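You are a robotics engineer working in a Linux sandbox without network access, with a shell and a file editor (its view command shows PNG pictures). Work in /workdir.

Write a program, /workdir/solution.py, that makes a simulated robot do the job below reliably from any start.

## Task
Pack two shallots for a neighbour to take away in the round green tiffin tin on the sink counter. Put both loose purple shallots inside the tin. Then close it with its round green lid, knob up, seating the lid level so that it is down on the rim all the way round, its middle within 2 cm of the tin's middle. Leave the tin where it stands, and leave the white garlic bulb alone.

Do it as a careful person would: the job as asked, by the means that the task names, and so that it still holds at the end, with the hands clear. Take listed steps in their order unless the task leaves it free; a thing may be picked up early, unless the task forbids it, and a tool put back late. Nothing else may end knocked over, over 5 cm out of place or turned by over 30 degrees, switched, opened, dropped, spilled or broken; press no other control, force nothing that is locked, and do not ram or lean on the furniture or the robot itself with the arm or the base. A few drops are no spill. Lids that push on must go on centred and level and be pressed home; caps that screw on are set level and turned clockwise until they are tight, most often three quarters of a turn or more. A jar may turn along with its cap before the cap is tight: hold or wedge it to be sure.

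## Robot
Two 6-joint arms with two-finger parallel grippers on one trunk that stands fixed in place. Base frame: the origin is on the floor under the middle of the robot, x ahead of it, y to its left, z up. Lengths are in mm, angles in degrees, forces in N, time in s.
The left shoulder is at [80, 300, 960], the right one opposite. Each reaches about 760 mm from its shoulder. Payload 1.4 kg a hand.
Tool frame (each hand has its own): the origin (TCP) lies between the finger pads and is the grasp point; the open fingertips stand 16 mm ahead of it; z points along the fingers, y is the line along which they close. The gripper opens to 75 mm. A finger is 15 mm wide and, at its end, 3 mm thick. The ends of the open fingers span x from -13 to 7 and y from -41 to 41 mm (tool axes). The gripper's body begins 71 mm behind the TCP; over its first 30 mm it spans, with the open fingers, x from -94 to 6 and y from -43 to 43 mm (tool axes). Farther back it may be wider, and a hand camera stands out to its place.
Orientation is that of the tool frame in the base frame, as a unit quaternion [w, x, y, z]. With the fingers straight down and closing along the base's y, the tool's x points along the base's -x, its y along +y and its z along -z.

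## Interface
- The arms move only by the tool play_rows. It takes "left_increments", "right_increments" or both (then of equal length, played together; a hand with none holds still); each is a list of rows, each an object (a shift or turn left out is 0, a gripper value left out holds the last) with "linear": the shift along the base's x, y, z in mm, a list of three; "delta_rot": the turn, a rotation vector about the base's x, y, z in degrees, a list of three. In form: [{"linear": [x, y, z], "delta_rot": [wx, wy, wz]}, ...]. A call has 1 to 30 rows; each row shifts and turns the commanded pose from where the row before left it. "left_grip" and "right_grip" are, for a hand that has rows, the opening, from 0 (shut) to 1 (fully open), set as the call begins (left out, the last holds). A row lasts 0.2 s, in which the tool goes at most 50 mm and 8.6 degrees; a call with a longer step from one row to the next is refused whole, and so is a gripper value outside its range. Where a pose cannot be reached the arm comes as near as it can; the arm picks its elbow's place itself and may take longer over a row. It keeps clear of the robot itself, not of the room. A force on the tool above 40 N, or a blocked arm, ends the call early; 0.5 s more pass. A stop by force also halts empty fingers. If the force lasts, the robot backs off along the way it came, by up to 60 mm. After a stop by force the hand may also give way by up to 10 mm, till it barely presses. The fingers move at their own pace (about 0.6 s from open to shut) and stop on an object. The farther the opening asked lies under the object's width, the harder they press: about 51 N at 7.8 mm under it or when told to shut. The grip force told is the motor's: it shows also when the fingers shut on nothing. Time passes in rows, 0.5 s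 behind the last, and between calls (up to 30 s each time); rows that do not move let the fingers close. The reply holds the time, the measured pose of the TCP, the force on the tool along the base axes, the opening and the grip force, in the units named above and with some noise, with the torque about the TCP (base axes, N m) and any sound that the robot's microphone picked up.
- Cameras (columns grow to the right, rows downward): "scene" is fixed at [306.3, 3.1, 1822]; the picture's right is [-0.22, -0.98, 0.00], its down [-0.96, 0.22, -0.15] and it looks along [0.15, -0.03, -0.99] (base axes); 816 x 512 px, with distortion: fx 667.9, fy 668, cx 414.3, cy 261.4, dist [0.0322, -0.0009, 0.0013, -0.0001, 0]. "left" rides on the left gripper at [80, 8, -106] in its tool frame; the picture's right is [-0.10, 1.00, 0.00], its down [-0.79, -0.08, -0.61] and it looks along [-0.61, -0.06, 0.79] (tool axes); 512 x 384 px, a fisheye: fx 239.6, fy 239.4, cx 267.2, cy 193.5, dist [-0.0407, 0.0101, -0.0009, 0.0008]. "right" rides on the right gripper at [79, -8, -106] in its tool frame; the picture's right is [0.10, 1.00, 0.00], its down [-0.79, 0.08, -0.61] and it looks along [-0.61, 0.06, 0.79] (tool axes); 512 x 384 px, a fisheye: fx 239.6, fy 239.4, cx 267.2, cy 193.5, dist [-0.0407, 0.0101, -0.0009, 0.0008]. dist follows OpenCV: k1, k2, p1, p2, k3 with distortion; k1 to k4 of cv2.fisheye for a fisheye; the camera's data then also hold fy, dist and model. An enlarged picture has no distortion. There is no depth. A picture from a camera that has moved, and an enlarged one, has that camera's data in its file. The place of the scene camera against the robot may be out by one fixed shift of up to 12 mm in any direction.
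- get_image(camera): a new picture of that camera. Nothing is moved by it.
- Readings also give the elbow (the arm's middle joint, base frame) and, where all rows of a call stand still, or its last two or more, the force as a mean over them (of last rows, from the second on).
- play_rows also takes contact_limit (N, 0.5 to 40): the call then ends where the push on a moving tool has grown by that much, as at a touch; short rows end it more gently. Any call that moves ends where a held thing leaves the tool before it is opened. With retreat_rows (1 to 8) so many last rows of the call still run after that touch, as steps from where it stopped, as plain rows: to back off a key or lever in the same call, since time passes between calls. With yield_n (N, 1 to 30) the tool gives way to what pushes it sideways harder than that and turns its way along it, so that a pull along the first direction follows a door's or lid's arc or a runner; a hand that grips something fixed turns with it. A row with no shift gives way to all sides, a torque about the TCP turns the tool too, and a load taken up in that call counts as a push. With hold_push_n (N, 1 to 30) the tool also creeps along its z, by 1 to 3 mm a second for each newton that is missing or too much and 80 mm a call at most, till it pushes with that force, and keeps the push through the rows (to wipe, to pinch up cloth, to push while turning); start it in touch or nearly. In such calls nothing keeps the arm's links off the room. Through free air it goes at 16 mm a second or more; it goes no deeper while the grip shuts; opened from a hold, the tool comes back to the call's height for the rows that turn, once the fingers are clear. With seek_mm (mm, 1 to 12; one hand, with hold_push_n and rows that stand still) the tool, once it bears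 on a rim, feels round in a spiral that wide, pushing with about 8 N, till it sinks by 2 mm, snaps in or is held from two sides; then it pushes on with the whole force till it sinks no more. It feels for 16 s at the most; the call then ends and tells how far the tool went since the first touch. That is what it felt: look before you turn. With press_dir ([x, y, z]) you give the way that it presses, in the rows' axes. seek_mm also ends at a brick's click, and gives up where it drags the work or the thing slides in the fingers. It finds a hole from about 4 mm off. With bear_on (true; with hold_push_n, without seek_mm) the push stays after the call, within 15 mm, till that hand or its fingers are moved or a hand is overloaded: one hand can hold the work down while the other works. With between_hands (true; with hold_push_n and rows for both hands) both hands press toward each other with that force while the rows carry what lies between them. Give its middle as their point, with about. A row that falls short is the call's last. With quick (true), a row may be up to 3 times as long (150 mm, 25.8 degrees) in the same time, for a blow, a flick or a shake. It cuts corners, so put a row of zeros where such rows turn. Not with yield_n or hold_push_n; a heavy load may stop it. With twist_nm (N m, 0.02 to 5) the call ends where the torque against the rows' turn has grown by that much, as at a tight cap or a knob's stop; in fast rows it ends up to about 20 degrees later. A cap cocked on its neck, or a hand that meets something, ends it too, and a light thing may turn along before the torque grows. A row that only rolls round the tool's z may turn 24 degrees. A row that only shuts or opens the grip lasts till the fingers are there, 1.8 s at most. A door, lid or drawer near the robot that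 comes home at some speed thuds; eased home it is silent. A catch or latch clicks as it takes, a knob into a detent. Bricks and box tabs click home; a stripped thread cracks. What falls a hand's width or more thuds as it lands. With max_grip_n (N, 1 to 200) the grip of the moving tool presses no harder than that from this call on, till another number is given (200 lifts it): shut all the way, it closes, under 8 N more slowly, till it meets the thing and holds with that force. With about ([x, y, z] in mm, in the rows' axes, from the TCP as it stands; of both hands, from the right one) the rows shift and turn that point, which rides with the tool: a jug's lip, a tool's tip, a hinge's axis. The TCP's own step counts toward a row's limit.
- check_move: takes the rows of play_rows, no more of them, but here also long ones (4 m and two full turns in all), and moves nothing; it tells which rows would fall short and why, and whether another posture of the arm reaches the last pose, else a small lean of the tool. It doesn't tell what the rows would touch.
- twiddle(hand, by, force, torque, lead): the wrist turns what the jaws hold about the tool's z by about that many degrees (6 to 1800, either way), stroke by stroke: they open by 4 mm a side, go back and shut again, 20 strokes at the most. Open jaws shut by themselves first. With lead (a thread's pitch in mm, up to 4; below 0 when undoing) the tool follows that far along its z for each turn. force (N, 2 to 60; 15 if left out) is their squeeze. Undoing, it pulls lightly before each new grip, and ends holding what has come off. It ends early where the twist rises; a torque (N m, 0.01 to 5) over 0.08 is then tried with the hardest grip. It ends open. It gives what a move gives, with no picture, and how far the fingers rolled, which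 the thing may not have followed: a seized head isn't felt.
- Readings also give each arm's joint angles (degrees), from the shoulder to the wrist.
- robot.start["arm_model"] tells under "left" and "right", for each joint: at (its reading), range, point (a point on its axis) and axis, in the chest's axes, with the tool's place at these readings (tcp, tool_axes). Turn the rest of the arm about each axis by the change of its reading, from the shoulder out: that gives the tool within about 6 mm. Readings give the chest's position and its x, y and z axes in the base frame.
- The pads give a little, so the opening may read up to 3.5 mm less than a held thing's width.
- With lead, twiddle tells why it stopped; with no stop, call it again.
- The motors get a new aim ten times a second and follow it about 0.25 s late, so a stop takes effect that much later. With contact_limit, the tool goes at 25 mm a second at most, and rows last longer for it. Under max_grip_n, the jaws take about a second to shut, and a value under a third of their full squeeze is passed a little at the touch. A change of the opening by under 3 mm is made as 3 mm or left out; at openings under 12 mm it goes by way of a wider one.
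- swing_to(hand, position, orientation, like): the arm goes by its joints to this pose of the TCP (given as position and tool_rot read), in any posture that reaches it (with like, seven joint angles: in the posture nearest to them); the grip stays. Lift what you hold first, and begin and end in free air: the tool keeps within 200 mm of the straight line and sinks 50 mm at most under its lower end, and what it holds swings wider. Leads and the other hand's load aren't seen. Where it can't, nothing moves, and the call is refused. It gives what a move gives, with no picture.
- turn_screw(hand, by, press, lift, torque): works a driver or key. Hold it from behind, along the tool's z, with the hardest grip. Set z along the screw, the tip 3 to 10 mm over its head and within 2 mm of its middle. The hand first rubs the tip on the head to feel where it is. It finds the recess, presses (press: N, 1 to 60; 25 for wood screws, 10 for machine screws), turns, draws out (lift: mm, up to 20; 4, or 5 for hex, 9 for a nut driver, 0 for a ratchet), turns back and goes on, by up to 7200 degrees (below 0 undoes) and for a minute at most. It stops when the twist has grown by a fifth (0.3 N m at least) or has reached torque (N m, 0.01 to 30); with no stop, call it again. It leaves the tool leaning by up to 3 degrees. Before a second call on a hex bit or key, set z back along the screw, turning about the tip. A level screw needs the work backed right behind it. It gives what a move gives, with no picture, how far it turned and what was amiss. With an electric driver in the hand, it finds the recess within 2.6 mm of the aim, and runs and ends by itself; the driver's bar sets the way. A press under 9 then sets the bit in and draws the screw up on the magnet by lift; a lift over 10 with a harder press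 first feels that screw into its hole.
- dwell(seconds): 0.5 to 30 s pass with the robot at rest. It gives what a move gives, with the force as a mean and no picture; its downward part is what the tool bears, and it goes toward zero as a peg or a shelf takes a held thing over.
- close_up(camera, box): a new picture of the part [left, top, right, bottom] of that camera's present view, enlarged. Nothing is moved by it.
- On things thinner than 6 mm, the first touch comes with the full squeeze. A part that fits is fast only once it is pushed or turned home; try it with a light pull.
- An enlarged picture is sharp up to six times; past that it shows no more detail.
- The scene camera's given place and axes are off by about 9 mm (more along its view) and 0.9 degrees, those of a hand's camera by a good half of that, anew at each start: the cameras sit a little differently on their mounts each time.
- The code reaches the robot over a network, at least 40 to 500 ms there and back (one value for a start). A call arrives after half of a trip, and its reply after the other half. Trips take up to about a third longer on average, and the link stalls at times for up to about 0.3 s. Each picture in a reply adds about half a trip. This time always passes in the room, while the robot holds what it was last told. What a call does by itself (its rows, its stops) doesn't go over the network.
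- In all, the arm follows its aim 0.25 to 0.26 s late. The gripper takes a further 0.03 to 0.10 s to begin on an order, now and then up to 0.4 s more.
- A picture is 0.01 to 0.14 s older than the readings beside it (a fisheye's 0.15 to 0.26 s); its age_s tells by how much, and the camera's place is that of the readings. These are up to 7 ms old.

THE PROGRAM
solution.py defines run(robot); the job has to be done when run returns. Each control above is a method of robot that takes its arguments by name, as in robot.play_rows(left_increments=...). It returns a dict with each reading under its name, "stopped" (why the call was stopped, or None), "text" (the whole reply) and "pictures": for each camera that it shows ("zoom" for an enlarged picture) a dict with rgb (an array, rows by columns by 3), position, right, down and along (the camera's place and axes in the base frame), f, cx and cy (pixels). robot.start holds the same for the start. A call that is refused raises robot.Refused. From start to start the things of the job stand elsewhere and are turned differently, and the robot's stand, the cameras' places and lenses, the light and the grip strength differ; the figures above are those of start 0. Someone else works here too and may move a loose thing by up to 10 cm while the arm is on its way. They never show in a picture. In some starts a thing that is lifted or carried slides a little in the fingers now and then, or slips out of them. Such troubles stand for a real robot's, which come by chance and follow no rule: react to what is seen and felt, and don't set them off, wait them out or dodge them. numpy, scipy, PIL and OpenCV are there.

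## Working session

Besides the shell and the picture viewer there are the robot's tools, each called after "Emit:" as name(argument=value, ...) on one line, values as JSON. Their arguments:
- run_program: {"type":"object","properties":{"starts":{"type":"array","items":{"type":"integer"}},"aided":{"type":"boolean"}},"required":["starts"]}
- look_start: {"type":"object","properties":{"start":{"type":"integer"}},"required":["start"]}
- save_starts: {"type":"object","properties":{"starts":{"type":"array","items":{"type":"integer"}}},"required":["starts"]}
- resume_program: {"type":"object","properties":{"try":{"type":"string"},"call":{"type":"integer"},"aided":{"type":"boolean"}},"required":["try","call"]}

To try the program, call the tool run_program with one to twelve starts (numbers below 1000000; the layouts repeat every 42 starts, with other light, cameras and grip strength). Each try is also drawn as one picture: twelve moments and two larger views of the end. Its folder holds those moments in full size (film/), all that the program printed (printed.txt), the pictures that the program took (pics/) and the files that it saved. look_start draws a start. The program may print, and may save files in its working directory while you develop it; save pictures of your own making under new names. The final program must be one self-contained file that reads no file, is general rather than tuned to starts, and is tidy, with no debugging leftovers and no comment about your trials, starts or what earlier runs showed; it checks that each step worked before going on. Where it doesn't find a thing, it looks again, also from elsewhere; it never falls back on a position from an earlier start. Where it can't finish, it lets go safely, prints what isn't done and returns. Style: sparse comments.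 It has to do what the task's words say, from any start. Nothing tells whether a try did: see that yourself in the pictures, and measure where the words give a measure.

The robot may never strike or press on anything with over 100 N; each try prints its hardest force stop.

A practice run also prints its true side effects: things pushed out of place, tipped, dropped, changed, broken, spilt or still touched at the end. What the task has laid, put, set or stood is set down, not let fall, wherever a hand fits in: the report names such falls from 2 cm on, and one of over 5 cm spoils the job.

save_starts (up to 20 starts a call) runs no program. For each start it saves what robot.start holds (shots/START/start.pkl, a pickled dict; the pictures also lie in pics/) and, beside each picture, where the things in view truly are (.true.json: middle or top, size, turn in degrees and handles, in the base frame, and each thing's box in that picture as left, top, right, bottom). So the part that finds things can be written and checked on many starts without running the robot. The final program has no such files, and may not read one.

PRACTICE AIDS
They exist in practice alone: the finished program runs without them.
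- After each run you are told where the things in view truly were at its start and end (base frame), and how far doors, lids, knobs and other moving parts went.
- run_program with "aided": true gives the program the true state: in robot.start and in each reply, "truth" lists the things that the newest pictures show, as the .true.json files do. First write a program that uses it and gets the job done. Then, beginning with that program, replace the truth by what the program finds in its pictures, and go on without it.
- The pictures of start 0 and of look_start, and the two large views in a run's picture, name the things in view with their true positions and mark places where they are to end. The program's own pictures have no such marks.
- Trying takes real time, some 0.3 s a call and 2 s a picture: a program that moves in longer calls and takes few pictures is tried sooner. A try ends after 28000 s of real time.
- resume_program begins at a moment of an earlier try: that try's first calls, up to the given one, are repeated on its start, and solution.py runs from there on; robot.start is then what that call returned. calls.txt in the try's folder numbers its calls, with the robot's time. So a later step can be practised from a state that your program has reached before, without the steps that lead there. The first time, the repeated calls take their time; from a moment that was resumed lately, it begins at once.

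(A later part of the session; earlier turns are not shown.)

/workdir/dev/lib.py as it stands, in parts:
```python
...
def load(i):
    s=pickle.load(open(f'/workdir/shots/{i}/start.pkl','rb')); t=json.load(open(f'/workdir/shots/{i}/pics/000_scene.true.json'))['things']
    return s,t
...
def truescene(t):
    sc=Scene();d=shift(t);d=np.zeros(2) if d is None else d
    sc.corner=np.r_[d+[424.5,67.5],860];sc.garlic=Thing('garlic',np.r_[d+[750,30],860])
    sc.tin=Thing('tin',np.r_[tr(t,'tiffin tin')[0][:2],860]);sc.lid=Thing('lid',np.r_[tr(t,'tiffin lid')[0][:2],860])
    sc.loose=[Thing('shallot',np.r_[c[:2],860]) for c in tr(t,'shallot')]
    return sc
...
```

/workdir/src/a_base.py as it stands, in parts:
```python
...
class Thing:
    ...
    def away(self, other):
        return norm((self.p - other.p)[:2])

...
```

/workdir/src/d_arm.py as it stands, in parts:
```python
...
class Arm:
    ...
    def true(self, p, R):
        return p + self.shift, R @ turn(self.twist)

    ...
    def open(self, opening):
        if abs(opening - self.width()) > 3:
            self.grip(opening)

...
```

```bash
cd /workdir; cat src/f_job.py
```

```text
# ---------------------------------------------------------------- the job

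SQUEEZE = {'shallot': 18., 'lid': 45.}
WIDTHS = {'shallot': (22., 44.), 'lid': (KNOB_WIDTH - 6, KNOB_WIDTH + 4)}
LID_LEANS = (42., 62.)


def rim_gap(lid, tin):
    """The widest gap between a lid and the tin's rim."""
    return lid.p[2] - tin.p[2] - SEAT[2] + TIN_INNER * np.sin(np.radians(lid.tilt()))


class Job:
    def __init__(self, robot):
        self.robot, self.scene = robot, Scene()
        self.arms = [Arm(robot, 'left'), Arm(robot, 'right')]
        self.doubted, self.put_in = set(), []
        self.filled = self.lid_handled = False

    # -- looking

    def get_ready(self):
        for arm in self.arms:
            p, R = arm.pose()
            arm.glide(p + 70 * UP, R, 20)
            pictures = [self.robot.start['pictures'][arm.name], arm.picture()]
            arm.follow(np.linspace(arm.joints(), arm.home, 40), 30)
            arm.mount = true_mount(pictures + [arm.picture()], arm.given_mount)
        return True

    def lookout(self, arm, point, short, height=170., lean=32.):
        """Hold the hand high up, so far short of a point."""
        for other in self.arms:
            if other is not arm:
                other.park(self.scene)
        heading = bearing(point - arm.base)
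        radius = np.clip(norm((point - arm.base)[:2]) - short, 300, 470 + 5 * (lean - 32))
        p = np.append((arm.base + radius * level(heading))[:2], COUNTER + height)
        arm.travel(self.scene, arm.joints_for(p, tool_frame(heading, lean))[0])

    def views(self):
        """Pictures of the counter: from above, then from the hands at several places."""
        yield View(self.robot.get_image(camera='scene')['pictures']['scene'])
        for own_side in (False, True):
            for arm in self.arms:
                tin = self.scene.tin
                if own_side:
                    self.lookout(arm, arm.base + 600 * level(-10 * arm.side), 200)
                else:
                    self.lookout(arm, np.array([560., 0, COUNTER]) if tin is None else tin.p, 10)
                yield arm.view_of_scene()

    def gather(self, view, last_tin):
        """Add what the view shows and the scene lacks."""
        scene = self.scene
        if scene.corner is None:
            scene.corner = find_corner(view)
            if scene.corner is None:
                return
        if scene.tin is None or scene.lid is None:
            greens = [item for item in find_green(view) if scene.inland(item[0].p) > -60]
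            if self.lid_handled and (len(greens) < 2 or greens[0][0].away(greens[1][1]) < 150):
                scene.tin, scene.lid = last_tin, find_lid_by(view, last_tin)
            for k, (tin, lid, likeness) in enumerate(greens):
                if k == 1 if len(greens) == 2 else likeness > 0:
                    scene.lid = scene.lid or lid
                else:
                    scene.tin = scene.tin or tin
        for shallot in find_shallots(view):
            inside = scene.tin is not None and shallot.away(scene.tin) < TIN_INNER
            known = scene.packed if inside else scene.loose
            apart = 25 if view.data.get('model') != 'fisheye' else 28 if inside else 60
            if scene.inland(shallot.p) > -10 and all(shallot.away(other) > apart for other in known):
                known.append(shallot)
        scene.garlic = scene.garlic or find_garlic(view, scene)

    def survey(self):
        """Look the counter over anew, till the tin, the lid and both shallots are found."""
        for arm in self.arms:
            arm.park(self.scene)
        last = self.scene
        self.scene = scene = Scene(last.corner)
        for view in self.views():
            self.gather(view, last.tin)
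            if scene.tin and scene.lid and (self.filled or len(scene.loose + scene.packed) >= 2):
                break
        if not (scene.tin and scene.lid):
            self.scene = last
            raise Retry('the tin or its lid is not found')
        if len(scene.loose) + len(self.put_in) == 2:
            unseen = sorted(self.put_in, key=lambda a: min((a.away(b) for b in scene.packed), default=0))
            scene.packed += unseen[len(scene.packed):]
        if self.lid_handled:
            self.inspect_lid()
        for arm in self.arms:
            if arm.looked_from is None:
                self.lookout(arm, scene.tin.p, 200)
                self.look(arm, scene.tin)

    def match(self, arm, view, things, held=None):
        """Fit the hand's error and the things' places to a picture from the hand."""
        p, R = arm.reading()
        way = None if arm.looked_from is None else norm(p - arm.looked_from)
        sigma = [16.] * 3 + [4.] * 3 if way is None else [min(1.5 + .03 * way, 7)] * 3 + [min(.4 + .005 * way, 1.5)] * 3
        sigma = np.concatenate([sigma] + [t.doubt for t in things])

        def model(x):
            hand = arm.true(p + x[:3], R)[0], R @ turn(arm.twist + x[3:6])
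            return [t.changed(c).seen_from(*hand) for t, c in zip(things, x[6:].reshape(-1, 6))]

        others = model(0 * sigma)
        if held is None:
            x, shown, matched = fit(view, model, sigma, (20, 14, 10, 6, 4, 3, 3),
                                    rough_shift(view, others, 64 if way is None else 32))
        else:
            x, _, matched = fit(view, lambda x: [held.changed(x)] + others, LOOSE_LID, (24, 16, 10, 6, 4, 3, 3))
            if matched[0] < .3:
                raise Retry('the lid is not seen in the hand')
            held.change(x)
            x, shown, matched = fit(view, lambda x: model(x) + [held], sigma, (16, 10, 6, 4, 3, 3))
        return x, np.abs(x / sigma).max(), shown, matched

    def look(self, arm, needed=None, held=None):
        """Correct the hand's error and the things' places, or find that something has been moved."""
        things = self.scene.landmarks()
        x, surprise, shown, matched = self.match(arm, arm.view(), things, held)
        for thing, share, match in zip(things, shown, matched):
            if share > .3 and match < .3 and (thing is needed or thing.kind not in self.doubted):
                self.doubted.add(thing.kind)
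                arm.looked_from = None
                raise Retry(f'the {thing.kind} is not where it was')
        if surprise > 5:
            arm.looked_from = None
            raise Retry('something has moved')
        arm.shift, arm.twist, arm.looked_from = arm.shift + x[:3], arm.twist + x[3:6], arm.reading()[0]
        for thing, change in zip(things, x[6:].reshape(-1, 6)):
            thing.change(change)

    def inspect_lid(self):
        """From close by, try the ways in which the lid may have come to rest: on the tin, flat, or propped up."""
        scene = self.scene
        spot = scene.lid.p * [1, 1, 0] + COUNTER * UP
        arm = min(self.arms, key=lambda arm: norm(spot - arm.base))
        self.lookout(arm, spot, 95, 140, 42)
        guesses = [Thing('lid', spot + SEAT)]
        if scene.lid.away(scene.tin) > 25:
            guesses += [Thing('lid', spot)] + [
                Thing('lid', spot + LID_RADIUS * np.sin(np.radians(tilt)) * UP, turn(tilt * level(heading)))
                for tilt in (15, 30) for heading in range(0, 360, 60)]
        view, best = arm.view(), 0
        for lid in guesses:
            lid.doubt = [12, 12, 8, 7, 7, .1]
            x, _, shown, matched = self.match(arm, view, [scene.tin, lid])
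            if matched[1] * np.dot(shown, matched) > best:
                best, scene.lid = matched[1] * np.dot(shown, matched), lid
                lid.change(x[12:])
        scene.lid.doubt = LOOSE_LID
        self.look(arm, scene.lid)

    # -- handling

    def come_down(self, plan, thing, replan):
        """Bring the open hand round a thing, looking twice on the way."""
        arm = plan.arm
        for other in self.arms:
            if other is not arm:
                other.park(self.scene)
        arm.travel(self.scene, plan.start())
        self.look(arm, thing)
        plan = arm.approach = replan(plan)
        arm.open(plan.opening)
        if norm(arm.pose()[0] - plan.top) > 12:
            arm.glide(plan.top, plan.R)
        arm.glide(plan.near, plan.R, within=3)
        self.look(arm, thing)
        plan = arm.approach = replan(plan)
        if plan.gap < -12:
            arm.misses += 1
            raise Retry(f'no room to take the {thing.kind}')
        arm.open(plan.opening)
        arm.glide(.7 * plan.near + .3 * plan.end, plan.R, 8, within=3)
        arm.glide(plan.end, plan.R, 8, within=1.5)
        return plan

    def take(self, plan, thing, replan):
        """Grip a thing and lift it; returns the approach that was used and the thing in the tool frame."""
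        plan = self.come_down(plan, thing, replan)
        arm = plan.arm
        arm.grip(0, SQUEEZE[thing.kind])
        gripped = thing.seen_from(*arm.pose())
        if not WIDTHS[thing.kind][0] < arm.width() < WIDTHS[thing.kind][1]:
            arm.open(plan.opening)
            arm.misses += 1
            raise Retry(f'missed the {thing.kind}')
        arm.origin = plan, thing.kind, arm.shift, arm.twist
        self.scene.remove(thing)
        self.lid_handled |= thing.kind == 'lid'
        arm.back_out()
        self.check_hold(arm)
        return plan, gripped

    def check_hold(self, arm):
        kind = arm.origin[1]
        if not WIDTHS[kind][0] < arm.width() < WIDTHS[kind][1]:
            raise Retry(f'the {kind} has slipped')

    def let_go(self, plan):
        plan.arm.open(plan.opening)
        plan.arm.origin = None
        plan.arm.back_out()

    def set_down(self, plan):
        arm = plan.arm
        arm.approach = plan
        arm.glide(plan.top, plan.R, within=4)
        arm.glide(plan.near, plan.R, 10, within=3)
        arm.glide(plan.end, plan.R, 8)
        self.check_hold(arm)
        self.let_go(plan)

    def clear_hands(self):
        """Rise clear of the things; what a hand still holds is set back where it stood."""
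        for arm in self.arms:
            arm.back_out()
            if arm.origin and arm.width() > 12:
                plan, kind, arm.shift, arm.twist = arm.origin
                load = shallot_load(plan.held) if kind == 'shallot' else lid_load(Thing('lid', plan.end - KNOB_HEIGHT * UP).seen_from(plan.end, plan.R))
                arm.travel(self.scene, plan.start(), load, 18)
                arm.approach = plan
                arm.glide(plan.near, plan.R, 10, within=3)
                arm.glide(plan.end, plan.R, 8)
                self.let_go(plan)
            arm.origin = None
            arm.open(OPEN)

    def pack_shallot(self):
        scene = self.scene

        def plan_drop(arm, held, like=None):
            return plan_shallot_drop(arm, scene, held, scene.tin.p + TIN_FLOOR * UP, 42, like)

        drops = {arm: plan_drop(arm, np.array([0., 0, 8])) for arm in self.arms}
        picks = [min((plan_shallot_pick(arm, scene, shallot) for arm in self.arms),
                     key=lambda plan: plan.cost + min(drops[plan.arm].cost, 40) + 3 * plan.arm.misses)
                 for shallot in scene.loose]
        plan, shallot = max(zip(picks, scene.loose), key=lambda item: drops[item[0].arm].cost)
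        plan, _ = self.take(plan, shallot, lambda like: plan_shallot_pick(plan.arm, scene, shallot, like))
        arm, held = plan.arm, plan.held
        drop = plan_drop(arm, held)
        if drop.gap < -8 and drop.gap < max(other.gap for other in drops.values()) - 6:
            drop = plan_shallot_drop(arm, scene, held, free_spot(scene, self.arms, 45), 0)
            arm.travel(scene, drop.start(), shallot_load(held), 20)
            return self.set_down(drop)
        arm.travel(scene, drop.start(), shallot_load(held), 20)
        self.check_hold(arm)
        self.look(arm, scene.tin)
        drop = plan_drop(arm, held, drop)
        self.set_down(drop)
        self.put_in.append(Thing('shallot', np.append((drop.end + drop.R @ held)[:2], COUNTER)))

    def put_lid_on(self):
        scene, lid = self.scene, self.scene.lid
        options = []
        for arm in self.arms:
            over_tin = plan_lid_pick(arm, scene, Thing('lid', scene.tin.p + SEAT), LID_LEANS, target=lid)
            leans = over_tin.x[1], LID_LEANS[1]
            plan = plan_lid_pick(arm, scene, lid, leans)
            options.append((plan.cost + min(over_tin.cost, 40) + 3 * arm.misses, plan, leans))
        _, plan, leans = min(options, key=lambda option: option[0])
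        arm = plan.arm
        _, held = self.take(plan, lid, lambda like: plan_lid_pick(arm, scene, lid, leans, like))
        self.look(arm, held=held)
        drop = plan_lid_drop(arm, scene, held, scene.tin.p + SEAT)
        if drop.gap < -15:
            drop = plan_lid_drop(arm, scene, held, free_spot(scene, self.arms, LID_RADIUS))
            arm.travel(scene, drop.start(), lid_load(held), 18)
            return self.set_down(drop)
        arm.travel(scene, drop.start(), lid_load(held), 18)
        self.let_go(self.lower_lid(drop, held))

    def lower_lid(self, drop, held):
        """Centre and level the lid just over the tin by sight, and let it down till it sits on the rim."""
        arm, tin = drop.arm, self.scene.tin

        def measure():
            self.check_hold(arm)
            self.look(arm, tin, held)
            p, R = arm.pose()
            arm.approach = plan_lid_drop(arm, self.scene, held, tin.p + SEAT, drop)
            return Thing('lid', p + R @ held.p, R @ held.R)

        def lower(height, step, within):
            arm.glide(arm.approach.end + height * UP, arm.approach.R, step, within)
            return measure()

        measure()
        lower(26, 8, 2)
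        for _ in range(3):
            for _ in range(3):
                lid = lower(11, 8, 1)
                if lid.away(tin) < 2 and lid.tilt() < 2:
                    break
            lid = lower(-2, 4, None)
            if lid.away(tin) < 5 and rim_gap(lid, tin) < 4:
                break
        return arm.approach

    # -- the steps

    def fill(self):
        self.survey()
        self.filled = len(self.scene.packed) >= 2
        if not self.filled:
            if not self.scene.loose:
                raise Retry('a shallot is not found')
            self.pack_shallot()
        return self.filled

    def close(self):
        self.survey()
        lid, tin = self.scene.lid, self.scene.tin
        if lid.away(tin) < 8 and abs(rim_gap(lid, tin)) < 3.5:
            return True
        self.put_lid_on()
        return False

    def withdraw(self):
        for arm in self.arms:
            arm.park(self.scene)
        return True

    def persist(self, step, tries):
        for _ in range(tries):
            try:
                self.clear_hands()
                if step():
                    return True
            except Retry as problem:
                print(f'Trying again: {problem}.')
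        return False

    def run(self):
        if not (self.persist(self.get_ready, 2) and self.persist(self.fill, 10)):
            print('Not done: the shallots are not both in the tin, and the lid is not on.')
        elif not self.persist(self.close, 7):
            print('Not done: the lid is not seen to be seated.')
        else:
            print('Done: both shallots are in the tin and the lid is seated.')
        self.persist(self.withdraw, 3)


def run(robot):
    Job(robot).run()
```

```bash
cd /workdir; cat dev/lib.py dev/brief.sh dev/v3.py dev/v6.py; cat dev/u6.py; ls runs; ls shots | wc -l; nproc
```

```text
import glob,pickle,json,time,sys
for f in sorted(glob.glob('/workdir/src/*.py')): exec(compile(open(f).read(),f,'exec'))
np.set_printoptions(suppress=True,linewidth=200,precision=2)
def load(i):
    s=pickle.load(open(f'/workdir/shots/{i}/start.pkl','rb')); t=json.load(open(f'/workdir/shots/{i}/pics/000_scene.true.json'))['things']
    return s,t
def shift(t):
    for x in t:
        if x['name']=='garlic bulb': return np.array(x['centre'][:2])-[750,30]
        if x['name']=='right stove knob': return np.array(x['centre'][:2])-[564,353]
def tr(t,name): return [np.array(x['centre']) for x in t if x['name']==name and 'centre' in x]
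class Fake:
    def __init__(s,st): s.start=st
def truescene(t):
    sc=Scene();d=shift(t);d=np.zeros(2) if d is None else d
    sc.corner=np.r_[d+[424.5,67.5],860];sc.garlic=Thing('garlic',np.r_[d+[750,30],860])
    sc.tin=Thing('tin',np.r_[tr(t,'tiffin tin')[0][:2],860]);sc.lid=Thing('lid',np.r_[tr(t,'tiffin lid')[0][:2],860])
    sc.loose=[Thing('shallot',np.r_[c[:2],860]) for c in tr(t,'shallot')]
    return sc
def pic(path):
    j=json.load(open(path+'.json')); j['rgb']=cv2.imread(path+'.png')[...,::-1].copy(); return j
def draw(view,things,k=2):
    o = cv2.resize((255 * (view.data['rgb'] / 255.) ** .7).astype(np.uint8), None, fx=k, fy=k, interpolation=cv2.INTER_CUBIC)
    for t, (_, uv, n, _) in zip(things, silhouettes(view, things)):
        at, ok = colour_edges(view, COLOURS[t.kind], uv, n, 3)
        for u, a, g in zip(uv, at, ok):
            cv2.circle(o, tuple(((u + .5) * k).astype(int).tolist()), 1, (255, 255, 0) if g and norm(a - u) < 1.5 else (255, 0, 0), -1)
    return o[...,::-1]
#!/bin/sh
grep -E "^(look|gather|==|   !!|   held|   LID|    text|  grip \(0|Trace|real|[A-Za-z]*Error)" $1/dbg.txt | sed -E 's/ +/ /g; s/ th \[.*//; s/ moved \[[^]]*\]//' | cut -c1-${2:-200}
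exec(open('/workdir/dev/lib.py').read())
bad=0;E=[];t0=time.time()
for i in range(60):
    s,t=load(i);v=View(s['pictures']['scene'])
    j=Job(Fake(s)); j.gather(v,None); sc=j.scene
    tin,lid=tr(t,'tiffin tin')[0],tr(t,'tiffin lid')[0]
    if not(sc.tin and sc.lid) or len(sc.loose)!=2: print(i,'missing',sc.tin,sc.lid,len(sc.loose)); continue
    e=(sc.tin.p-tin)[:2]; d=(sc.lid.p-lid)[:2]-e
    E.append([*e,*d])
    if norm(d)>12: print(i,e,d)
print(np.percentile(E,[0,10,50,90,100],axis=0),time.time()-t0)
exec(open('/workdir/dev/lib.py').read())
def gscore(view,scene):
    z = COUNTER + 21
    light = cv2.GaussianBlur(view.from_above('light', GRID, z), (0, 0), .7)
    tint = view.from_above('green', GRID, z) + view.from_above('purple', GRID, z)
    cells = mesh(*map(np.arange, light.shape))[..., ::-1]
    score, count = 0, 0
    for direction in level(np.arange(0, 360, 15.))[:, :2] / CELL:
        inner, outer = (sample(light, cells + r * direction) for r in (19, 28))
        step = np.clip((inner - outer) / .25, -1, 1) * (sample(tint, cells + 28 * direction) < .3)
        score, count = score + np.nan_to_num(step), count + np.isfinite(step)
    score = score / np.maximum(count, 15)
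    score[(disc_mean(tint, 18) > .15) | (scene.inland(GRID) < 20) | ~(light > np.nanmedian(light))] = 0
    return score
G=[];S=[]
items=[(i,View(load(i)[0]['pictures']['scene']),load(i)[1]) for i in range(60)]
for st in (0,1,2,5):
    for f in sorted(glob.glob(f'runs/009_start{st}/pics/*scene.png'))[1:6]: items.append((st,View(pic(f[:-4])),load(st)[1]))
for i,v,t in items:
    sc=Scene(find_corner(v)); s=gscore(v,sc); g=sc.corner[:2]+[325.5,-37.5]
    near=norm(GRID-g)<25
    uv=v.project(np.r_[g,881])
    G.append((i,s[near].max(),s[norm(GRID-g)>45].max(),v.holds(uv[None],0)[0],v.holds(uv[None],22)[0]))
    image = v.from_above('purple', GRID, COUNTER + SHALLOT_MIDDLE); core=disc_mean(image,10)
    for p in peaks(disc_mean(image, 14) - .5 * disc_mean(image, 44, 34), .2, 29, 5):
        sh, m = fit_alone(v, Thing('shallot', p), 8., (8, 5, 3))
        k=np.unravel_index(np.argmin(norm(GRID-sh.p[:2])),core.shape)
        if sc.inland(sh.p)>-10: S.append((i,m,core[k],*sh.p[:2]))
G=np.array(G);S=np.array(S)
print('full',np.sort(G[G[:,4]>0,1])); print('edge',G[(G[:,3]>0)&(G[:,4]==0),1]); print('out',(G[:,3]==0).sum()); print('false',np.sort(G[:,2])[-20:])
print(S[np.argsort(S[:,2])][:12]); print(S[np.argsort(S[:,1])][:12])
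from lib import *
s,t=load(0);arms=[Arm(Fake(s),h) for h in('left','right')]
a=arms[0];print(a.joints(),a.home,s['left_joint angles'],len(a.body))
q=np.random.default_rng(1).uniform([-60,-20,40,-70,-60,-90],[60,70,130,70,60,90],(200,6));p,R,_=a.forward(q);print(np.percentile(np.abs(a.inverse(p,R)[0]-q).max(1),[50,90]))
for i in range(int(sys.argv[1]),int(sys.argv[2])):
    s,t=load(i);sc=truescene(t);t0=time.time();o=f'{i:2d}'
    for sh in sorted(sc.loose,key=lambda s:s.p[1]):
        best=None;sc.loose.remove(sh)
        for a in arms:
            if norm((sh.p-a.base)[:2])>760: continue
            pk=plan_shallot_pick(a,sc,sh);dr=plan_shallot_drop(a,sc,pk.held,sc.tin.p+4*UP,42)
            if best is None or pk.cost+dr.cost<best[0].cost+best[1].cost: best=pk,dr
        pk,dr=best;sc.packed.append(Thing('shallot',dr.p+dr.R@dr.held-16*UP))
        o+=f' | {pk.arm.name[0]} {pk.cost:5.1f} gap{pk.gap:5.1f} {np.round(pk.x[:3]).astype(int)} g{pk.x[3]:.1f} w{pk.opening:.0f} > {dr.cost:5.1f} gap{dr.gap:5.1f} {np.round(dr.x[:3]).astype(int)} dz{dr.x[5]:.0f}'
    print(o,round(time.time()-t0),flush=True)
004_start0
005_start0
006_start0
007_start0
007_start1
007_start22
007_start4
008_start0
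009_start0
009_start1
009_start2
009_start5
010_start2
60
2
```

```bash
cd /workdir; cat runs/009_start0/dbg.txt | cut -c1-260
```

```text
  glide t 2.0 to [398.  302.4 955.9] err [ 0.7 -0.6  0.5] [-0.1  0.  -0. ] F [-0.1, -0.2, -2.7] w 75.0  calls 1
mount [ 1.2 -2.8  4.2] [-0.1  0.2 -0.1]
  glide t 8.4 to [ 398.3 -302.8  954.8] err [-0.6 -1.2 -0.5] [ 0.   0.1 -0.1] F [0.6, 0.1, -1.0] w 75.0  calls 1
mount [ 0.8  0.5 -4.3] [-0.4  0.   0.1]
gather v1 corner [436.5  13.5 860. ] ('tin', [576, -116, 860]) ('lid', [493, 105, 860]) ('shallot', [522, -254, 860]) ('shallot', [651, 95, 860]) ('garlic', [770, -24, 860]) packed []
   truth [('shallot', [634.0, 95.0, 880.0], 0), ('shallot', [508.0, -247.0, 881.0], 0), ('fin lid', [482.0, 104.0, 888.0], 0), ('fin tin', [561.0, -110.0, 890.0], 0)]
  travel left t 19.4 at [ 420.7   10.5 1029.8] dq [ 0.1 -0.1  0.3 -0.3 -0.   0.4] w 75.0
look v2 left dx [11.3  1.2 -2.6] dr [-0.9  0.5 -1.3] z 0.8 -> shift [11.3  1.2 -2.6] twist [-0.9  0.5 -1.3] tin:1.00/0.79 lid:0.65/0.98 shallot:1.00/0.82 shallot:1.00/0.54 th [[-0.9, 2.6], [1.9, -3.3], [-0.1, 1.9], [-1.6, -1.3]]
   truth [('shallot', [634.0, 95.0, 880.0], 0), ('shallot', [508.0, -247.0, 881.0], 0), ('fin lid', [482.0, 104.0, 888.0], 0), ('fin tin', [561.0, -110.0, 890.0], 0), ('ic bulb', [750.0, -20.0, 884.0], 0)]
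  travel left t 25.9 at [ 299.4  463.  1007.4] dq [ 0.2  0.1 -0.1  0.2  0.3 -0.3] w 75.0
  travel right t 30.0 at [ 388.1 -181.  1028.5] dq [ 0.   0.5 -0.2  0.  -0.2  0.6] w 75.0
look v3 right dx [11.3 -9.6 -7.4] dr [-0.   3.   0.4] z 0.7 -> shift [11.3 -9.6 -7.4] twist [-0.   3.   0.4] tin:1.00/0.97 lid:1.00/1.00 shallot:1.00/0.92 shallot:0.00/0.00 th [[-1.2, -0.1], [0.5, -0.5], [0.1, 1.2], [0.0, 0.0]]
   truth [('shallot', [634.0, 95.0, 880.0], 0), ('shallot', [508.0, -247.0, 881.0], 0), ('fin lid', [482.0, 104.0, 888.0], 0), ('fin tin', [561.0, -110.0, 890.0], 0), ('ic bulb', [750.0, -20.0, 884.0], 0)]
  plan left cost 3.9 gap 8.7 [-8.5 52.5  8.1  0.5 -0.5  5.2 30.4 -2.2] end [ 592.4 -128.9  890.6]
  plan right cost 1.5 gap 9.0 [  8.2  39.1   0.1   0.5   0.3   2.5   1.1 -13.6] end [ 590.3 -104.   889.2]
  plan left cost 14.5 gap 3.7 [ 28.1  62.  -20.4   1.   49.2  27.3  -7.1] end [ 513.6 -245.7  884.8]
  plan right cost 4.3 gap 6.0 [-4.5 62.   3.4  0.5 63.2  5.8  0. ] end [ 514.2 -250.9  880.6]
  plan left cost 10.7 gap 3.6 [18.7 38.5 30.1  1.  46.  33.6 -2.3] end [644.2  91.3 887.6]
  plan right cost 4.6 gap 4.2 [ 3.5 53.9  8.9  0.9 63.8 26.3  2.2] end [643.6  88.  884.9]
  travel right t 38.6 at [ 506.5 -251.1  956.6] dq [ 0.1  0.1  0.3  0.2 -0.  -0. ] w 75.0
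look v4 right dx [ 5.  6. -6.] dr [ 0.4  1.3 -1.1] z 1.2 -> shift [ 16.3  -3.6 -13.4] twist [ 0.4  4.3 -0.7] tin:1.00/0.84 lid:0.06/0.75 shallot:1.00/0.64 shallot:0.46/0.78 th [[-1.8, -1.7], [-0.3, 0.1], [-1.1, -0.4], [0.7, -1.1]]
   truth [('shallot', [634.0, 95.0, 880.0], 0), ('shallot', [508.0, -247.0, 881.0], 0), ('fin lid', [482.0, 104.0, 888.0], 0), ('fin tin', [561.0, -110.0, 890.0], 0), ('ic bulb', [750.0, -20.0, 884.0], 0)]
  plan right cost 3.7 gap 5.9 [-4.5 62.   3.4  0.5 63.2  5.8  0. ] end [ 513.1 -251.3  880.5]
  grip (63.23265456580355,) w 63.0 0.0 at [ 511.6 -245.7  950.2] F [-0.8, -0.2, 0.8]
  glide t 42.5 to [ 507.3 -251.8  960.5] err [-0.8 -0.5 -0.2] [0.1 0.  0.2] F [2.4, 1.9, 0.9] w 63.0  calls 1
  glide t 46.1 to [ 510.5 -251.5  916.5] err [-1.1 -0.3 -1.5] [-0.1  0.2  0.3] F [0.4, 1.2, -3.0] w 63.0 3 calls 2
look v5 right dx [ 0.8 -0.5 -1. ] dr [0.  0.1 0.4] z 0.6 -> shift [ 17.   -4.1 -14.5] twist [ 0.4  4.4 -0.3] tin:1.00/0.75 lid:0.02/1.00 shallot:1.00/0.67 shallot:0.41/0.69 th [[-0.5, -0.2], [-0.2, -0.0], [-0.2, 0.9], [-0.9, 0.6]]
   truth [('shallot', [634.0, 95.0, 880.0], 0), ('shallot', [508.0, -247.0, 881.0], 0), ('fin lid', [482.0, 104.0, 888.0], 0), ('fin tin', [561.0, -110.0, 890.0], 0), ('ic bulb', [750.0, -20.0, 884.0], 0)]
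  plan right cost 3.6 gap 6.0 [-4.5 62.   3.4  0.5 63.2  5.8  0. ] end [ 512.9 -250.3  880.7]
  glide t 48.3 to [ 511.1 -250.5  905.9] err [-0.4 -1.2 -0.7] [-0.2  0.3 -0.3] F [1.9, 0.5, 2.2] w 63.0 3 calls 1
  glide t 50.4 to [ 512.9 -250.3  880.7] err [-0.1  0.8  0.8] [ 0.2 -0.2  0.2] F [-0.6, 0.0, 2.4] w 63.0 1.5 calls 1
  grip (0, 18.0) w 31.2 15.1 at [ 512.4 -249.1  880.2] F [-1.4, 0.1, 1.5]
  glide t 57.0 to [ 510.3 -250.6  916.7] err [ 0.5  0.5 -0.1] [-0.2  0.   0.2] F [0.4, -0.8, -3.6] w 31.2  calls 1
  glide t 59.1 to [ 507.1 -250.9  960.7] err [-0.4 -0.1  0.6] [-0.2  0.   0.2] F [0.3, -0.9, -2.2] w 31.2  calls 1
  plan right cost 1.4 gap 11.0 [-5.6 39.5 -0.   0.6  0.1  2.9  0.  20.8] end [ 589.3 -110.6  891.1]
  travel right t 63.5 at [582.7 -92.4 973.1] dq [-0.1 -0.3  0.2 -0.2 -0.2  0. ] w 31.2
look v6 right dx [-2.6 -6.4  2.1] dr [-0.  -0.8  0.3] z 0.9 -> shift [ 14.4 -10.5 -12.4] twist [ 0.4  3.6 -0.1] tin:0.72/0.80 lid:0.53/1.00 shallot:1.00/0.92 th [[1.1, 2.7], [0.3, -0.7], [-0.5, 0.1]]
   truth [('shallot', [634.0, 95.0, 880.0], 0), ('shallot', [574.0, -94.0, 974.0], 23), ('fin lid', [482.0, 104.0, 888.0], 0), ('fin tin', [561.0, -110.0, 890.0], 0), ('ic bulb', [750.0, -20.0, 884.0], 0)]
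  plan right cost 1.4 gap 11.0 [-5.6 39.5 -0.   0.6  0.1  2.9  0.  20.8] end [ 590.4 -107.9  891.1]
  glide t 65.7 to [583.3 -88.3 971.1] err [-0.1 -0.9  1.6] [ 0.1 -0.4 -0.1] F [-5.7, -2.8, -3.4] w 31.2 4 calls 1
  glide t 69.5 to [ 590.4 -107.9  927.1] err [ 0.4 -0.5  2.3] [-0.2 -0.   0.1] F [-1.8, -0.1, -2.9] w 31.2 3 calls 2
  glide t 72.0 to [ 590.4 -107.9  891.1] err [ 1.2 -0.5  1.8] [-0.1  0.1 -0. ] F [-0.2, 0.3, 1.7] w 31.2  calls 1
  grip (46.0,) w 46.0 0.0 at [ 591.9 -108.3  892.6] F [0.2, 0.6, 2.0]
  glide t 75.9 to [ 590.4 -107.9  927.1] err [1.4 1.3 0.4] [ 0.2 -0.2  0.1] F [-0.1, -1.5, -2.3] w 46.0  calls 1
  glide t 78.0 to [583.3 -88.3 971.1] err [ 2.5  0.5 -0.2] [ 0.3 -0.6  0.2] F [-7.9, -3.6, -3.4] w 46.0  calls 1
== fill False
  grip (75.0,) w 75.0 0.1 at [585.7 -87.7 971.4] F [-5.5, -3.4, -2.5]
  travel right t 85.8 at [ 306.  -473.4 1002.5] dq [-0.1 -0.  -0.8 -0.1  0.  -0.4] w 75.0
gather v7 corner [436.5  13.5 860. ] ('tin', [576, -116, 860]) ('lid', [493, 105, 860]) ('shallot', [651, 95, 860]) ('garlic', [770, -24, 860]) packed [[611.0, -110.0]]
   truth [('shallot', [634.0, 95.0, 880.0], 0), ('shallot', [591.0, -101.0, 885.0], 38), ('fin lid', [482.0, 104.0, 888.0], 0), ('fin tin', [561.0, -110.0, 890.0], 0)]
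  plan left cost 9.6 gap 0.7 [ 9.5 52.  -2.3 -0.5  0.4  0.8  1.1  9. ] end [551.2 -96.4 886.2]
  plan right cost 0.7 gap 7.3 [ 1.4 17.9  8.9 -0.1  0.1  1.5 33.  -8.9] end [ 569.4 -113.6  889.6]
  plan left cost 10.0 gap 6.8 [ 46.4  48.3   4.    0.7  46.1  36.4 -26.6] end [645.1  91.6 884.3]
  plan right cost 4.1 gap 4.5 [ 2.3 53.7  9.8  0.8 60.7 37.5  7.1] end [645.   89.9 884.7]
  travel right t 98.0 at [610.   75.  966.8] dq [-0.  -0.  -0.4  0.3  0.1 -0.1] w 75.0
look v8 right dx [ 2.2 -0.7 -3.4] dr [ 0.1  0.  -0. ] z 0.6 -> shift [ 16.6 -11.3 -15.8] twist [ 0.5  3.6 -0.1] tin:0.00/0.00 lid:0.30/1.00 shallot:1.00/0.69 th [[0.0, 0.0], [1.7, -0.2], [-2.5, 0.5]]
   truth [('shallot', [634.0, 95.0, 880.0], 0), ('shallot', [591.0, -101.0, 885.0], 38), ('fin lid', [482.0, 104.0, 888.0], 0), ('fin tin', [561.0, -110.0, 890.0], 0), ('ic bulb', [750.0, -20.0, 884.0], 0)]
  plan right cost 3.4 gap 5.1 [ 3.4 53.4 10.6  0.8 60.9 37.5  7. ] end [642.7  90.3 884.5]
  grip (60.94034010710845,) w 60.0 0.0 at [613.3  76.7 962.2] F [-1.9, -1.0, -0.2]
  glide t 103.5 to [628.7  80.9 920.5] err [ 0.3 -0.7  1.8] [ 0.  -0.4 -0.3] F [-7.0, -4.7, -2.0] w 60.0 3 calls 1
look v9 right dx [-0.7  1.4 -0.6] dr [-0.  -0.   0.1] z 0.5 -> shift [ 15.9  -9.9 -16.4] twist [0.5 3.6 0. ] tin:0.00/0.00 lid:0.31/1.00 shallot:1.00/0.54 th [[0.0, 0.0], [1.2, -1.5], [0.2, -1.3]]
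   truth [('shallot', [634.0, 95.0, 880.0], 0), ('shallot', [591.0, -101.0, 885.0], 38), ('fin lid', [482.0, 104.0, 888.0], 0), ('fin tin', [561.0, -110.0, 890.0], 0), ('ic bulb', [750.0, -20.0, 884.0], 0)]
  plan right cost 3.4 gap 5.0 [ 3.4 53.4 10.6  0.8 60.9 37.5  7. ] end [642.9  89.  884.4]
  glide t 105.9 to [633.1  82.4 909.6] err [1.9 1.1 0.7] [ 0.5 -0.3  0.1] F [-3.6, -1.6, -0.2] w 60.0 3 calls 1
  glide t 111.9 to [642.9  89.  884.4] err [-1.8 -0.6 -1.1] [-0.3  0.5  0.2] F [-2.8, -2.2, -1.9] w 60.0 1.5 calls 4
  grip (0, 18.0) w 30.0 14.5 at [642.4  88.1 884.1] F [0.2, 0.4, -0.5]
  glide t 118.3 to [628.9  79.6 920.4] err [-1.3 -1.1 -4.4] [-0.4  0.7 -0.2] F [6.9, 4.5, -0.3] w 30.0  calls 1
  glide t 120.4 to [607.8  74.  964.4] err [ 2.  -1.3 -1.6] [-0.2  0.  -0.4] F [12.0, 7.7, 0.5] w 30.0  calls 1
  plan right cost 0.5 gap 13.7 [-6.4 20.1 -4.4 -0.1 -0.1  3.  37.3  0.9] end [ 570.5 -118.7  895.5]
  travel right t 125.8 at [ 536.9 -129.4  975.1] dq [ 0.1  0.3 -0.4 -0.2 -0.2 -0.1] w 29.8
look v10 right dx [-3.1  1.7 10.2] dr [-0.3 -0.5 -0. ] z 1.5 -> shift [12.8 -8.1 -6.2] twist [ 0.2  3.1 -0. ] tin:0.87/0.87 lid:1.00/0.98 th [[-0.4, 2.4], [1.4, -2.9]]
   truth [('shallot', [525.0, -121.0, 979.0], 33), ('shallot', [591.0, -101.0, 885.0], 38), ('fin lid', [482.0, 104.0, 888.0], 0), ('fin tin', [561.0, -110.0, 890.0], 0), ('ic bulb', [750.0, -20.0, 884.0], 0)]
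  plan right cost 0.5 gap 13.7 [-6.4 20.1 -4.4 -0.1 -0.1  3.  37.3  0.9] end [ 570.2 -116.4  895.5]
  glide t 128.2 to [ 534.8 -128.1  975.5] err [ 1.2  0.3 -2.9] [-0.1  0.1  0. ] F [-6.1, -2.4, -2.1] w 29.8 4 calls 1
  glide t 132.1 to [ 554.4 -122.   931.5] err [ 0.  -0.4 -2.6] [-0.1  0.2 -0.3] F [1.6, 1.0, 0.1] w 29.8 3 calls 2
  glide t 134.6 to [ 570.2 -116.4  895.5] err [1.5 0.8 4.7] [ 0.1 -0.5 -0.2] F [-7.7, -3.1, -1.7] w 29.8  calls 1
  grip (46.0,) w 45.8 0.0 at [ 574.4 -114.8  900.8] F [-3.3, -1.1, 0.1]
  glide t 138.4 to [ 554.4 -122.   931.5] err [-2.1 -1.6 -5.2] [-0.4  0.9 -0.1] F [1.4, 0.3, -1.5] w 45.8  calls 1
  glide t 140.5 to [ 534.8 -128.1  975.5] err [ 1.6 -0.1  1.5] [ 0.2 -0.2 -0.1] F [1.7, 0.1, -1.2] w 45.8  calls 1
== fill False
  grip (75.0,) w 74.8 0.0 at [ 536.9 -128.6  980.7] F [7.0, 2.4, 2.9]
  travel right t 147.7 at [ 302.3 -468.3 1005.4] dq [ 0.2 -0.6  0.4 -0.5 -0.2 -0.2] w 74.8
gather v11 corner [436.5  13.5 860. ] ('tin', [576, -116, 860]) ('lid', [493, 105, 860]) ('garlic', [770, -24, 860]) packed [[607.0, -108.0], [583.0, -122.0]]
   truth [('shallot', [562.0, -111.0, 884.0], 36), ('shallot', [592.0, -97.0, 884.0], 41), ('fin lid', [482.0, 104.0, 888.0], 0), ('fin tin', [561.0, -110.0, 890.0], 0)]
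== fill True
gather v12 corner [436.5  13.5 860. ] ('tin', [576, -116, 860]) ('lid', [493, 105, 860]) ('garlic', [770, -24, 860]) packed [[605.0, -107.0], [583.0, -123.0]]
   truth [('shallot', [562.0, -111.0, 884.0], 36), ('shallot', [592.0, -97.0, 884.0], 41), ('fin lid', [482.0, 104.0, 888.0], 0), ('fin tin', [561.0, -110.0, 890.0], 0)]
  plan left cost 0.4 gap 29.8 [-0.8 54.7  0.  16.8 -0. ] end [ 572.9 -113.5  957. ]
  plan left cost 0.4 gap 18.4 [-0.  54.7  0.   0.  -0.1] end [489.5 106.8 902.5]
  plan right cost 0.1 gap 31.1 [-0.  42.   0.   0.   0.1] end [ 571.6 -117.3  957.9]
  plan right cost 0.1 gap 17.5 [-0.1 42.   0.   0.   0. ] end [489.7 102.3 903.4]
  travel right t 160.7 at [493.9 103.1 981.8] dq [-0.1  0.1 -1.5  0.3 -0.6  0.4] w 74.8
look v13 right dx [ 1.6 -4.3 -8. ] dr [ 0.4  0.3 -0. ] z 1.1 -> shift [ 14.3 -12.4 -14.2] twist [ 0.5  3.4 -0. ] tin:0.19/0.35 lid:0.71/1.00 th [[-0.1, 1.6], [-0.4, -0.2]]
   truth [('shallot', [562.0, -111.0, 884.0], 36), ('shallot', [592.0, -97.0, 884.0], 41), ('fin lid', [482.0, 104.0, 888.0], 0), ('fin tin', [561.0, -110.0, 890.0], 0), ('ic bulb', [750.0, -20.0, 884.0], 0)]
  plan right cost 0.1 gap 17.5 [-0.1 42.   0.   0.   0. ] end [489.3 102.  903.4]
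  glide t 163.4 to [489.3 102.  934.9] err [ 1.  -1.9 -0.8] [-0.2  0.  -0.1] F [2.1, 1.5, 0.6] w 74.8 3 calls 1
look v14 right dx [ 0.1 -0.5  0.1] dr [0.  0.2 0.1] z 0.7 -> shift [ 14.4 -12.9 -14. ] twist [0.5 3.6 0. ] tin:0.20/0.50 lid:1.00/0.96 th [[-0.3, 2.9], [0.1, -1.7]]
   truth [('shallot', [562.0, -111.0, 884.0], 36), ('shallot', [592.0, -97.0, 884.0], 41), ('fin lid', [482.0, 104.0, 888.0], 0), ('fin tin', [561.0, -110.0, 890.0], 0), ('ic bulb', [750.0, -20.0, 884.0], 0)]
  plan right cost 0.1 gap 17.5 [-0.1 42.   0.   0.   0. ] end [489.4 100.4 903.4]
  glide t 165.6 to [489.4 100.4 925.5] err [0.  0.9 1. ] [ 0.  -0.1 -0. ] F [4.3, 4.8, 0.8] w 74.8 3 calls 1
  glide t 167.7 to [489.4 100.4 903.4] err [-0.2 -0.4  1.3] [ 0.4 -0.2 -0.1] F [-0.7, -0.1, 1.7] w 74.8 1.5 calls 1
  grip (0, 45.0) w 38.8 43.1 at [489.2 100.  904.3] F [-2.1, -0.3, 1.6]
  glide t 172.9 to [489.4 100.4 934.9] err [-0.9 -2.1 -1.8] [-0.3  0.5 -0.2] F [-2.1, -1.1, -2.7] w 38.8  calls 1
  glide t 174.8 to [489.4 100.4 973.4] err [-1.3 -1.  -6.2] [-0.7  0.7  0.1] F [-4.8, -5.9, -3.1] w 38.8  calls 1
look v15 right dx [ 0.2 -0.2  0.6] dr [ 0.1  0.  -0.1] z 0.3 -> shift [ 14.7 -13.1 -13.4] twist [ 0.6  3.7 -0.1] tin:0.21/0.47 lid:0.83/0.92 th [[-0.6, 0.5]]
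   held [26.4  0.1 36.4] moved [ 0.1 -0.1  0.4  0.2 -0.4 -0. ] lid-tin [-83.5 212.7  63.1] tilt 1.0 gap 9.7
   truth [('shallot', [562.0, -111.0, 884.0], 36), ('shallot', [592.0, -97.0, 884.0], 41), ('fin lid', [480.0, 103.0, 951.0], 1), ('fin tin', [561.0, -110.0, 890.0], 0), ('ic bulb', [750.0, -20.0, 884.0], 0)]
  plan right cost 0.0 gap 31.7 [-0.   0.   0.1] end [ 570.4 -112.8  959.2]
  travel right t 181.1 at [ 568.4 -112.8 1006.9] dq [ 0.1  0.1  0.1  0.5 -0.1  0. ] w 38.8
look v16 right dx [-1.5  4.2  0.5] dr [-0.3 -0.2  0.3] z 0.6 -> shift [ 13.2  -8.9 -12.9] twist [0.3 3.5 0.2] tin:0.30/0.81 lid:0.58/0.60 th [[0.5, -1.4]]
   held [26.2  0.1 36.3] moved [-0.2  0.  -0.1  0.2 -0.3  0. ] lid-tin [ -4.4   5.7 102.9] tilt 0.4 gap 48.8
   truth [('shallot', [562.0, -111.0, 884.0], 36), ('shallot', [592.0, -97.0, 884.0], 41), ('fin lid', [557.0, -103.0, 992.0], 1), ('fin tin', [561.0, -110.0, 890.0], 0), ('ic bulb', [750.0, -20.0, 884.0], 0)]
  plan right cost 0.0 gap 31.5 [-0.   0.   0.1] end [ 571.1 -114.1  959. ]
  glide t 187.9 to [ 571.1 -114.1  985. ] err [0.3 0.2 3.9] [ 0.1 -0.3  0.1] F [-1.7, -1.2, -2.6] w 38.8  calls 4
look v17 right dx [ 0.5  0.5 -0.6] dr [-0. -0.  0.] z 0.5 -> shift [ 13.7  -8.4 -13.5] twist [0.3 3.5 0.2] tin:0.30/0.89 lid:0.54/0.57 th [[-1.7, -2.0]]
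   held [26.2 -0.  36.2] moved [ 0.  -0.1 -0.1  0.1 -0.2  0. ] lid-tin [ 2.7  2.7 83.8] tilt 0.5 gap 29.9
   truth [('shallot', [562.0, -111.0, 884.0], 36), ('shallot', [592.0, -97.0, 884.0], 41), ('fin lid', [562.0, -108.0, 974.0], 1), ('fin tin', [561.0, -110.0, 890.0], 0), ('ic bulb', [750.0, -20.0, 884.0], 0)]
  plan right cost 0.0 gap 31.5 [-0.   0.   0.1] end [ 569.5 -116.   959. ]
  glide t 194.4 to [ 569.5 -116.   970. ] err [ 0.4  0.4 -2.7] [-0.2  0.1 -0. ] F [-1.0, 0.2, -0.6] w 38.8  calls 4
look v18 right dx [ 0.2 -0.3 -0.2] dr [ 0.  0. -0.] z 0.3 -> shift [ 13.8  -8.7 -13.7] twist [0.3 3.5 0.2] tin:0.35/0.94 lid:0.50/0.54 th [[-0.5, 1.1]]
   held [26.3 -0.  36.1] moved [ 0.1  0.  -0.1 -1.   0.9  0. ] lid-tin [ 0.8 -1.2 62.6] tilt 1.6 gap 9.9
   truth [('shallot', [562.0, -111.0, 884.0], 36), ('shallot', [592.0, -97.0, 884.0], 41), ('fin lid', [561.0, -112.0, 954.0], 1), ('fin tin', [561.0, -110.0, 890.0], 0), ('ic bulb', [750.0, -20.0, 884.0], 0)]
  plan right cost 0.0 gap 31.4 [-0.   0.   0.1] end [ 568.2 -115.3  958.9]
  glide t 196.9 to [ 568.2 -115.3  956.9] err [0.  0.5 4.2] [-0.2  0.1  0. ] F [4.1, 1.1, 1.5] w 38.8  calls 1
look v19 right dx [-0.  -0.1 -0.3] dr [ 0. -0. -0.] z 0.2 -> shift [ 13.8  -8.8 -14. ] twist [0.3 3.5 0.2] tin:0.36/1.00 lid:0.52/0.56 th [[0.0, 0.8]]
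   held [26.7 -0.4 35.3] moved [ 0.3 -0.4 -0.7 -0.5  0.5  0. ] lid-tin [-0.6 -1.2 56.7] tilt 0.9 gap 3.1
   truth [('shallot', [562.0, -111.0, 884.0], 36), ('shallot', [592.0, -97.0, 884.0], 41), ('fin lid', [559.0, -111.0, 947.0], 0), ('fin tin', [561.0, -110.0, 890.0], 0), ('ic bulb', [750.0, -20.0, 884.0], 0)]
  plan right cost 0.0 gap 31.4 [-0.   0.   0.1] end [ 568.3 -114.1  958.5]
  grip (75.0,) w 74.8 0.1 at [ 569.5 -113.9  961.1] F [5.0, 1.9, 0.6]
  glide t 201.2 to [ 568.3 -114.1  981. ] err [-0.5  0.4  1.3] [-0.  -0.3  0.1] F [0.6, -1.0, -1.4] w 74.8  calls 1
  glide t 202.9 to [ 568.3 -114.  1008.5] err [ 0.8 -1.  -3. ] [-0.1  0.2 -0. ] F [-4.2, -1.3, -0.9] w 74.8  calls 1
== close False
  travel right t 208.6 at [ 304.5 -470.4 1000.9] dq [-0.2 -0.4 -0.5 -0.1  0.3 -0.4] w 74.8
gather v20 corner [436.5  13.5 860. ] ('tin', [573, -112, 860]) ('lid', [562, -112, 860]) ('garlic', [770, -24, 860]) packed []
   truth [('shallot', [562.0, -111.0, 884.0], 36), ('shallot', [592.0, -97.0, 884.0], 41), ('fin lid', [559.0, -111.0, 943.0], 0), ('fin tin', [561.0, -110.0, 890.0], 0)]
  travel right t 214.0 at [ 474.9 -147.3  996.8] dq [-0.3  0.6 -0.1 -0.  -0.   0. ] w 74.8
look v21 right dx [-0.3  0.2  1.7] dr [-0.1 -0.1  0.1] z 0.4 -> shift [ 13.5  -8.6 -12.3] twist [0.2 3.4 0.3] tin:0.52/0.87 lid:0.55/0.66 th [[-0.2, -0.2], [0.9, 0.1]]
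   LID-tin [ 0.4 -0.7 53.2] tilt 0.3 gap -1.0
   truth [('shallot', [562.0, -111.0, 884.0], 36), ('shallot', [592.0, -97.0, 884.0], 41), ('fin lid', [559.0, -111.0, 943.0], 0), ('fin tin', [561.0, -110.0, 890.0], 0), ('ic bulb', [750.0, -20.0, 884.0], 0)]
== close True
  travel right t 219.6 at [ 304.4 -470.5 1003.5] dq [-0.1 -0.5 -0.6 -0.1  0.2 -0.6] w 74.8
real 605.4 in calls 582.2 cpu 22.6
```

```bash
cd /workdir; mkdir -p bak/c3; cp src/*.py bak/c3/; python3 - <<'E'
import json
t=json.load(open('/workdir/shots/0/pics/000_scene.true.json'))
for x in t['things']: print({k:v for k,v in x.items() if k!='box'})
E
cat > dev/v7.py <<'E'
exec(open('/workdir/dev/lib.py').read())
D=[]
for i in range(42):
    s,t=load(i);sc=truescene(t)
    D.append([sc.garlic.away(sc.tin),sc.garlic.away(sc.lid),min(sc.garlic.away(x) for x in sc.loose),sc.tin.away(sc.lid),sc.loose[0].away(sc.loose[1]),min(sc.tin.away(x) for x in sc.loose),min(sc.lid.away(x) for x in sc.loose)])
print(np.percentile(D,[0,10,50,100],axis=0))
E
python3 dev/v7.py; cat runs/009_start0/calls.txt | head -5; ls runs/009_start0 | head -40
```

```text
{'name': 'shallot', 'centre': [634.0, 95.0, 880.0], 'size': [34.0, 30.0, 40.0], 'yaw': 75.0, 'tilt': 0, 'foot_top_z': [860.0, 900.0]}
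{'name': 'tiffin', 'top': [561.0, -110.0, 864.0], 'size': [88.0, 88.0], 'yaw': 62.0}
{'name': 'shallot', 'centre': [508.0, -247.0, 881.0], 'size': [35.0, 31.0, 41.0], 'yaw': 38.0, 'tilt': 0, 'foot_top_z': [860.0, 901.0]}
{'name': 'tiffin lid', 'centre': [482.0, 104.0, 888.0], 'size': [136.0, 136.0, 57.0], 'yaw': -179.0, 'tilt': 0, 'foot_top_z': [860.0, 917.0]}
{'name': 'tiffin tin', 'centre': [561.0, -110.0, 890.0], 'size': [132.0, 126.0, 60.0], 'yaw': 62.0, 'tilt': 0, 'foot_top_z': [860.0, 920.0]}
{'name': 'right stove knob', 'centre': [564.0, 303.0, 932.0], 'handles': [[561.0, 303.0, 932.0]], 'moves': 'turns', 'axis': [1.0, 0.03, 0.0], 'pivot': [580.0, 304.0, 932.0], 'now': -0.0, 'shut_open': [0.0, 160.0]}
[[139.13 194.12  58.52 140.03 123.42 104.35  81.32]
 [173.72 258.32  94.06 140.03 221.39 110.15 124.19]
 [241.43 285.08 132.77 188.35 306.16 140.45 166.47]
 [281.04 297.43 249.26 228.12 451.48 209.7  228.72]]
1 2.0 s play_rows
2 2.2 s get_image
3 5.6 s play_rows
4 5.8 s get_image
5 8.4 s play_rows
calls.txt
dbg.txt
film
film.png
pics
printed.txt
solution.py
v01_gather.jpg
v02_left.jpg
v03_right.jpg
v04_right.jpg
v05_right.jpg
v06_right.jpg
v07_gather.jpg
v08_right.jpg
v09_right.jpg
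v10_right.jpg
v11_gather.jpg
v12_gather.jpg
v13_right.jpg
v14_right.jpg
v15_right.jpg
v16_right.jpg
v17_right.jpg
v18_right.jpg
v19_right.jpg
v20_gather.jpg
v21_right.jpg
```

```bash
cd /workdir; python3 - <<'E'
import json,collections
c=collections.Counter()
for i in range(42):
    t=json.load(open(f'/workdir/shots/{i}/pics/000_scene.true.json'))
    for x in t['things']:
        if x['name'] in('tiffin tin','tiffin lid','tiffin'): c[x['name'],tuple(x['size'])]+=1
print(c)
E
ls runs/009_start0/pics | head -50
```

```text
Counter({('tiffin', (88.0, 88.0)): 42, ('tiffin lid', (136.0, 136.0, 57.0)): 42, ('tiffin tin', (132.0, 126.0, 60.0)): 42})
000_left.json
000_left.png
000_right.json
000_right.png
000_scene.json
000_scene.png
002_left.json
002_left.png
005_left.json
005_left.png
007_right.json
007_right.png
010_right.json
010_right.png
011_scene.json
011_scene.png
014_left.json
014_left.png
018_right.json
018_right.png
021_right.json
021_right.png
027_right.json
027_right.png
037_right.json
037_right.png
050_scene.json
050_scene.png
054_right.json
054_right.png
058_right.json
058_right.png
071_right.json
071_right.png
083_scene.json
083_scene.png
084_scene.json
084_scene.png
088_right.json
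088_right.png
090_right.json
090_right.png
097_right.json
097_right.png
100_right.json
100_right.png
105_right.json
105_right.png
111_right.json
111_right.png
```

View /workdir/runs/009_start0/v18_right.jpg

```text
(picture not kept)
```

View /workdir/runs/009_start0/v10_right.jpg

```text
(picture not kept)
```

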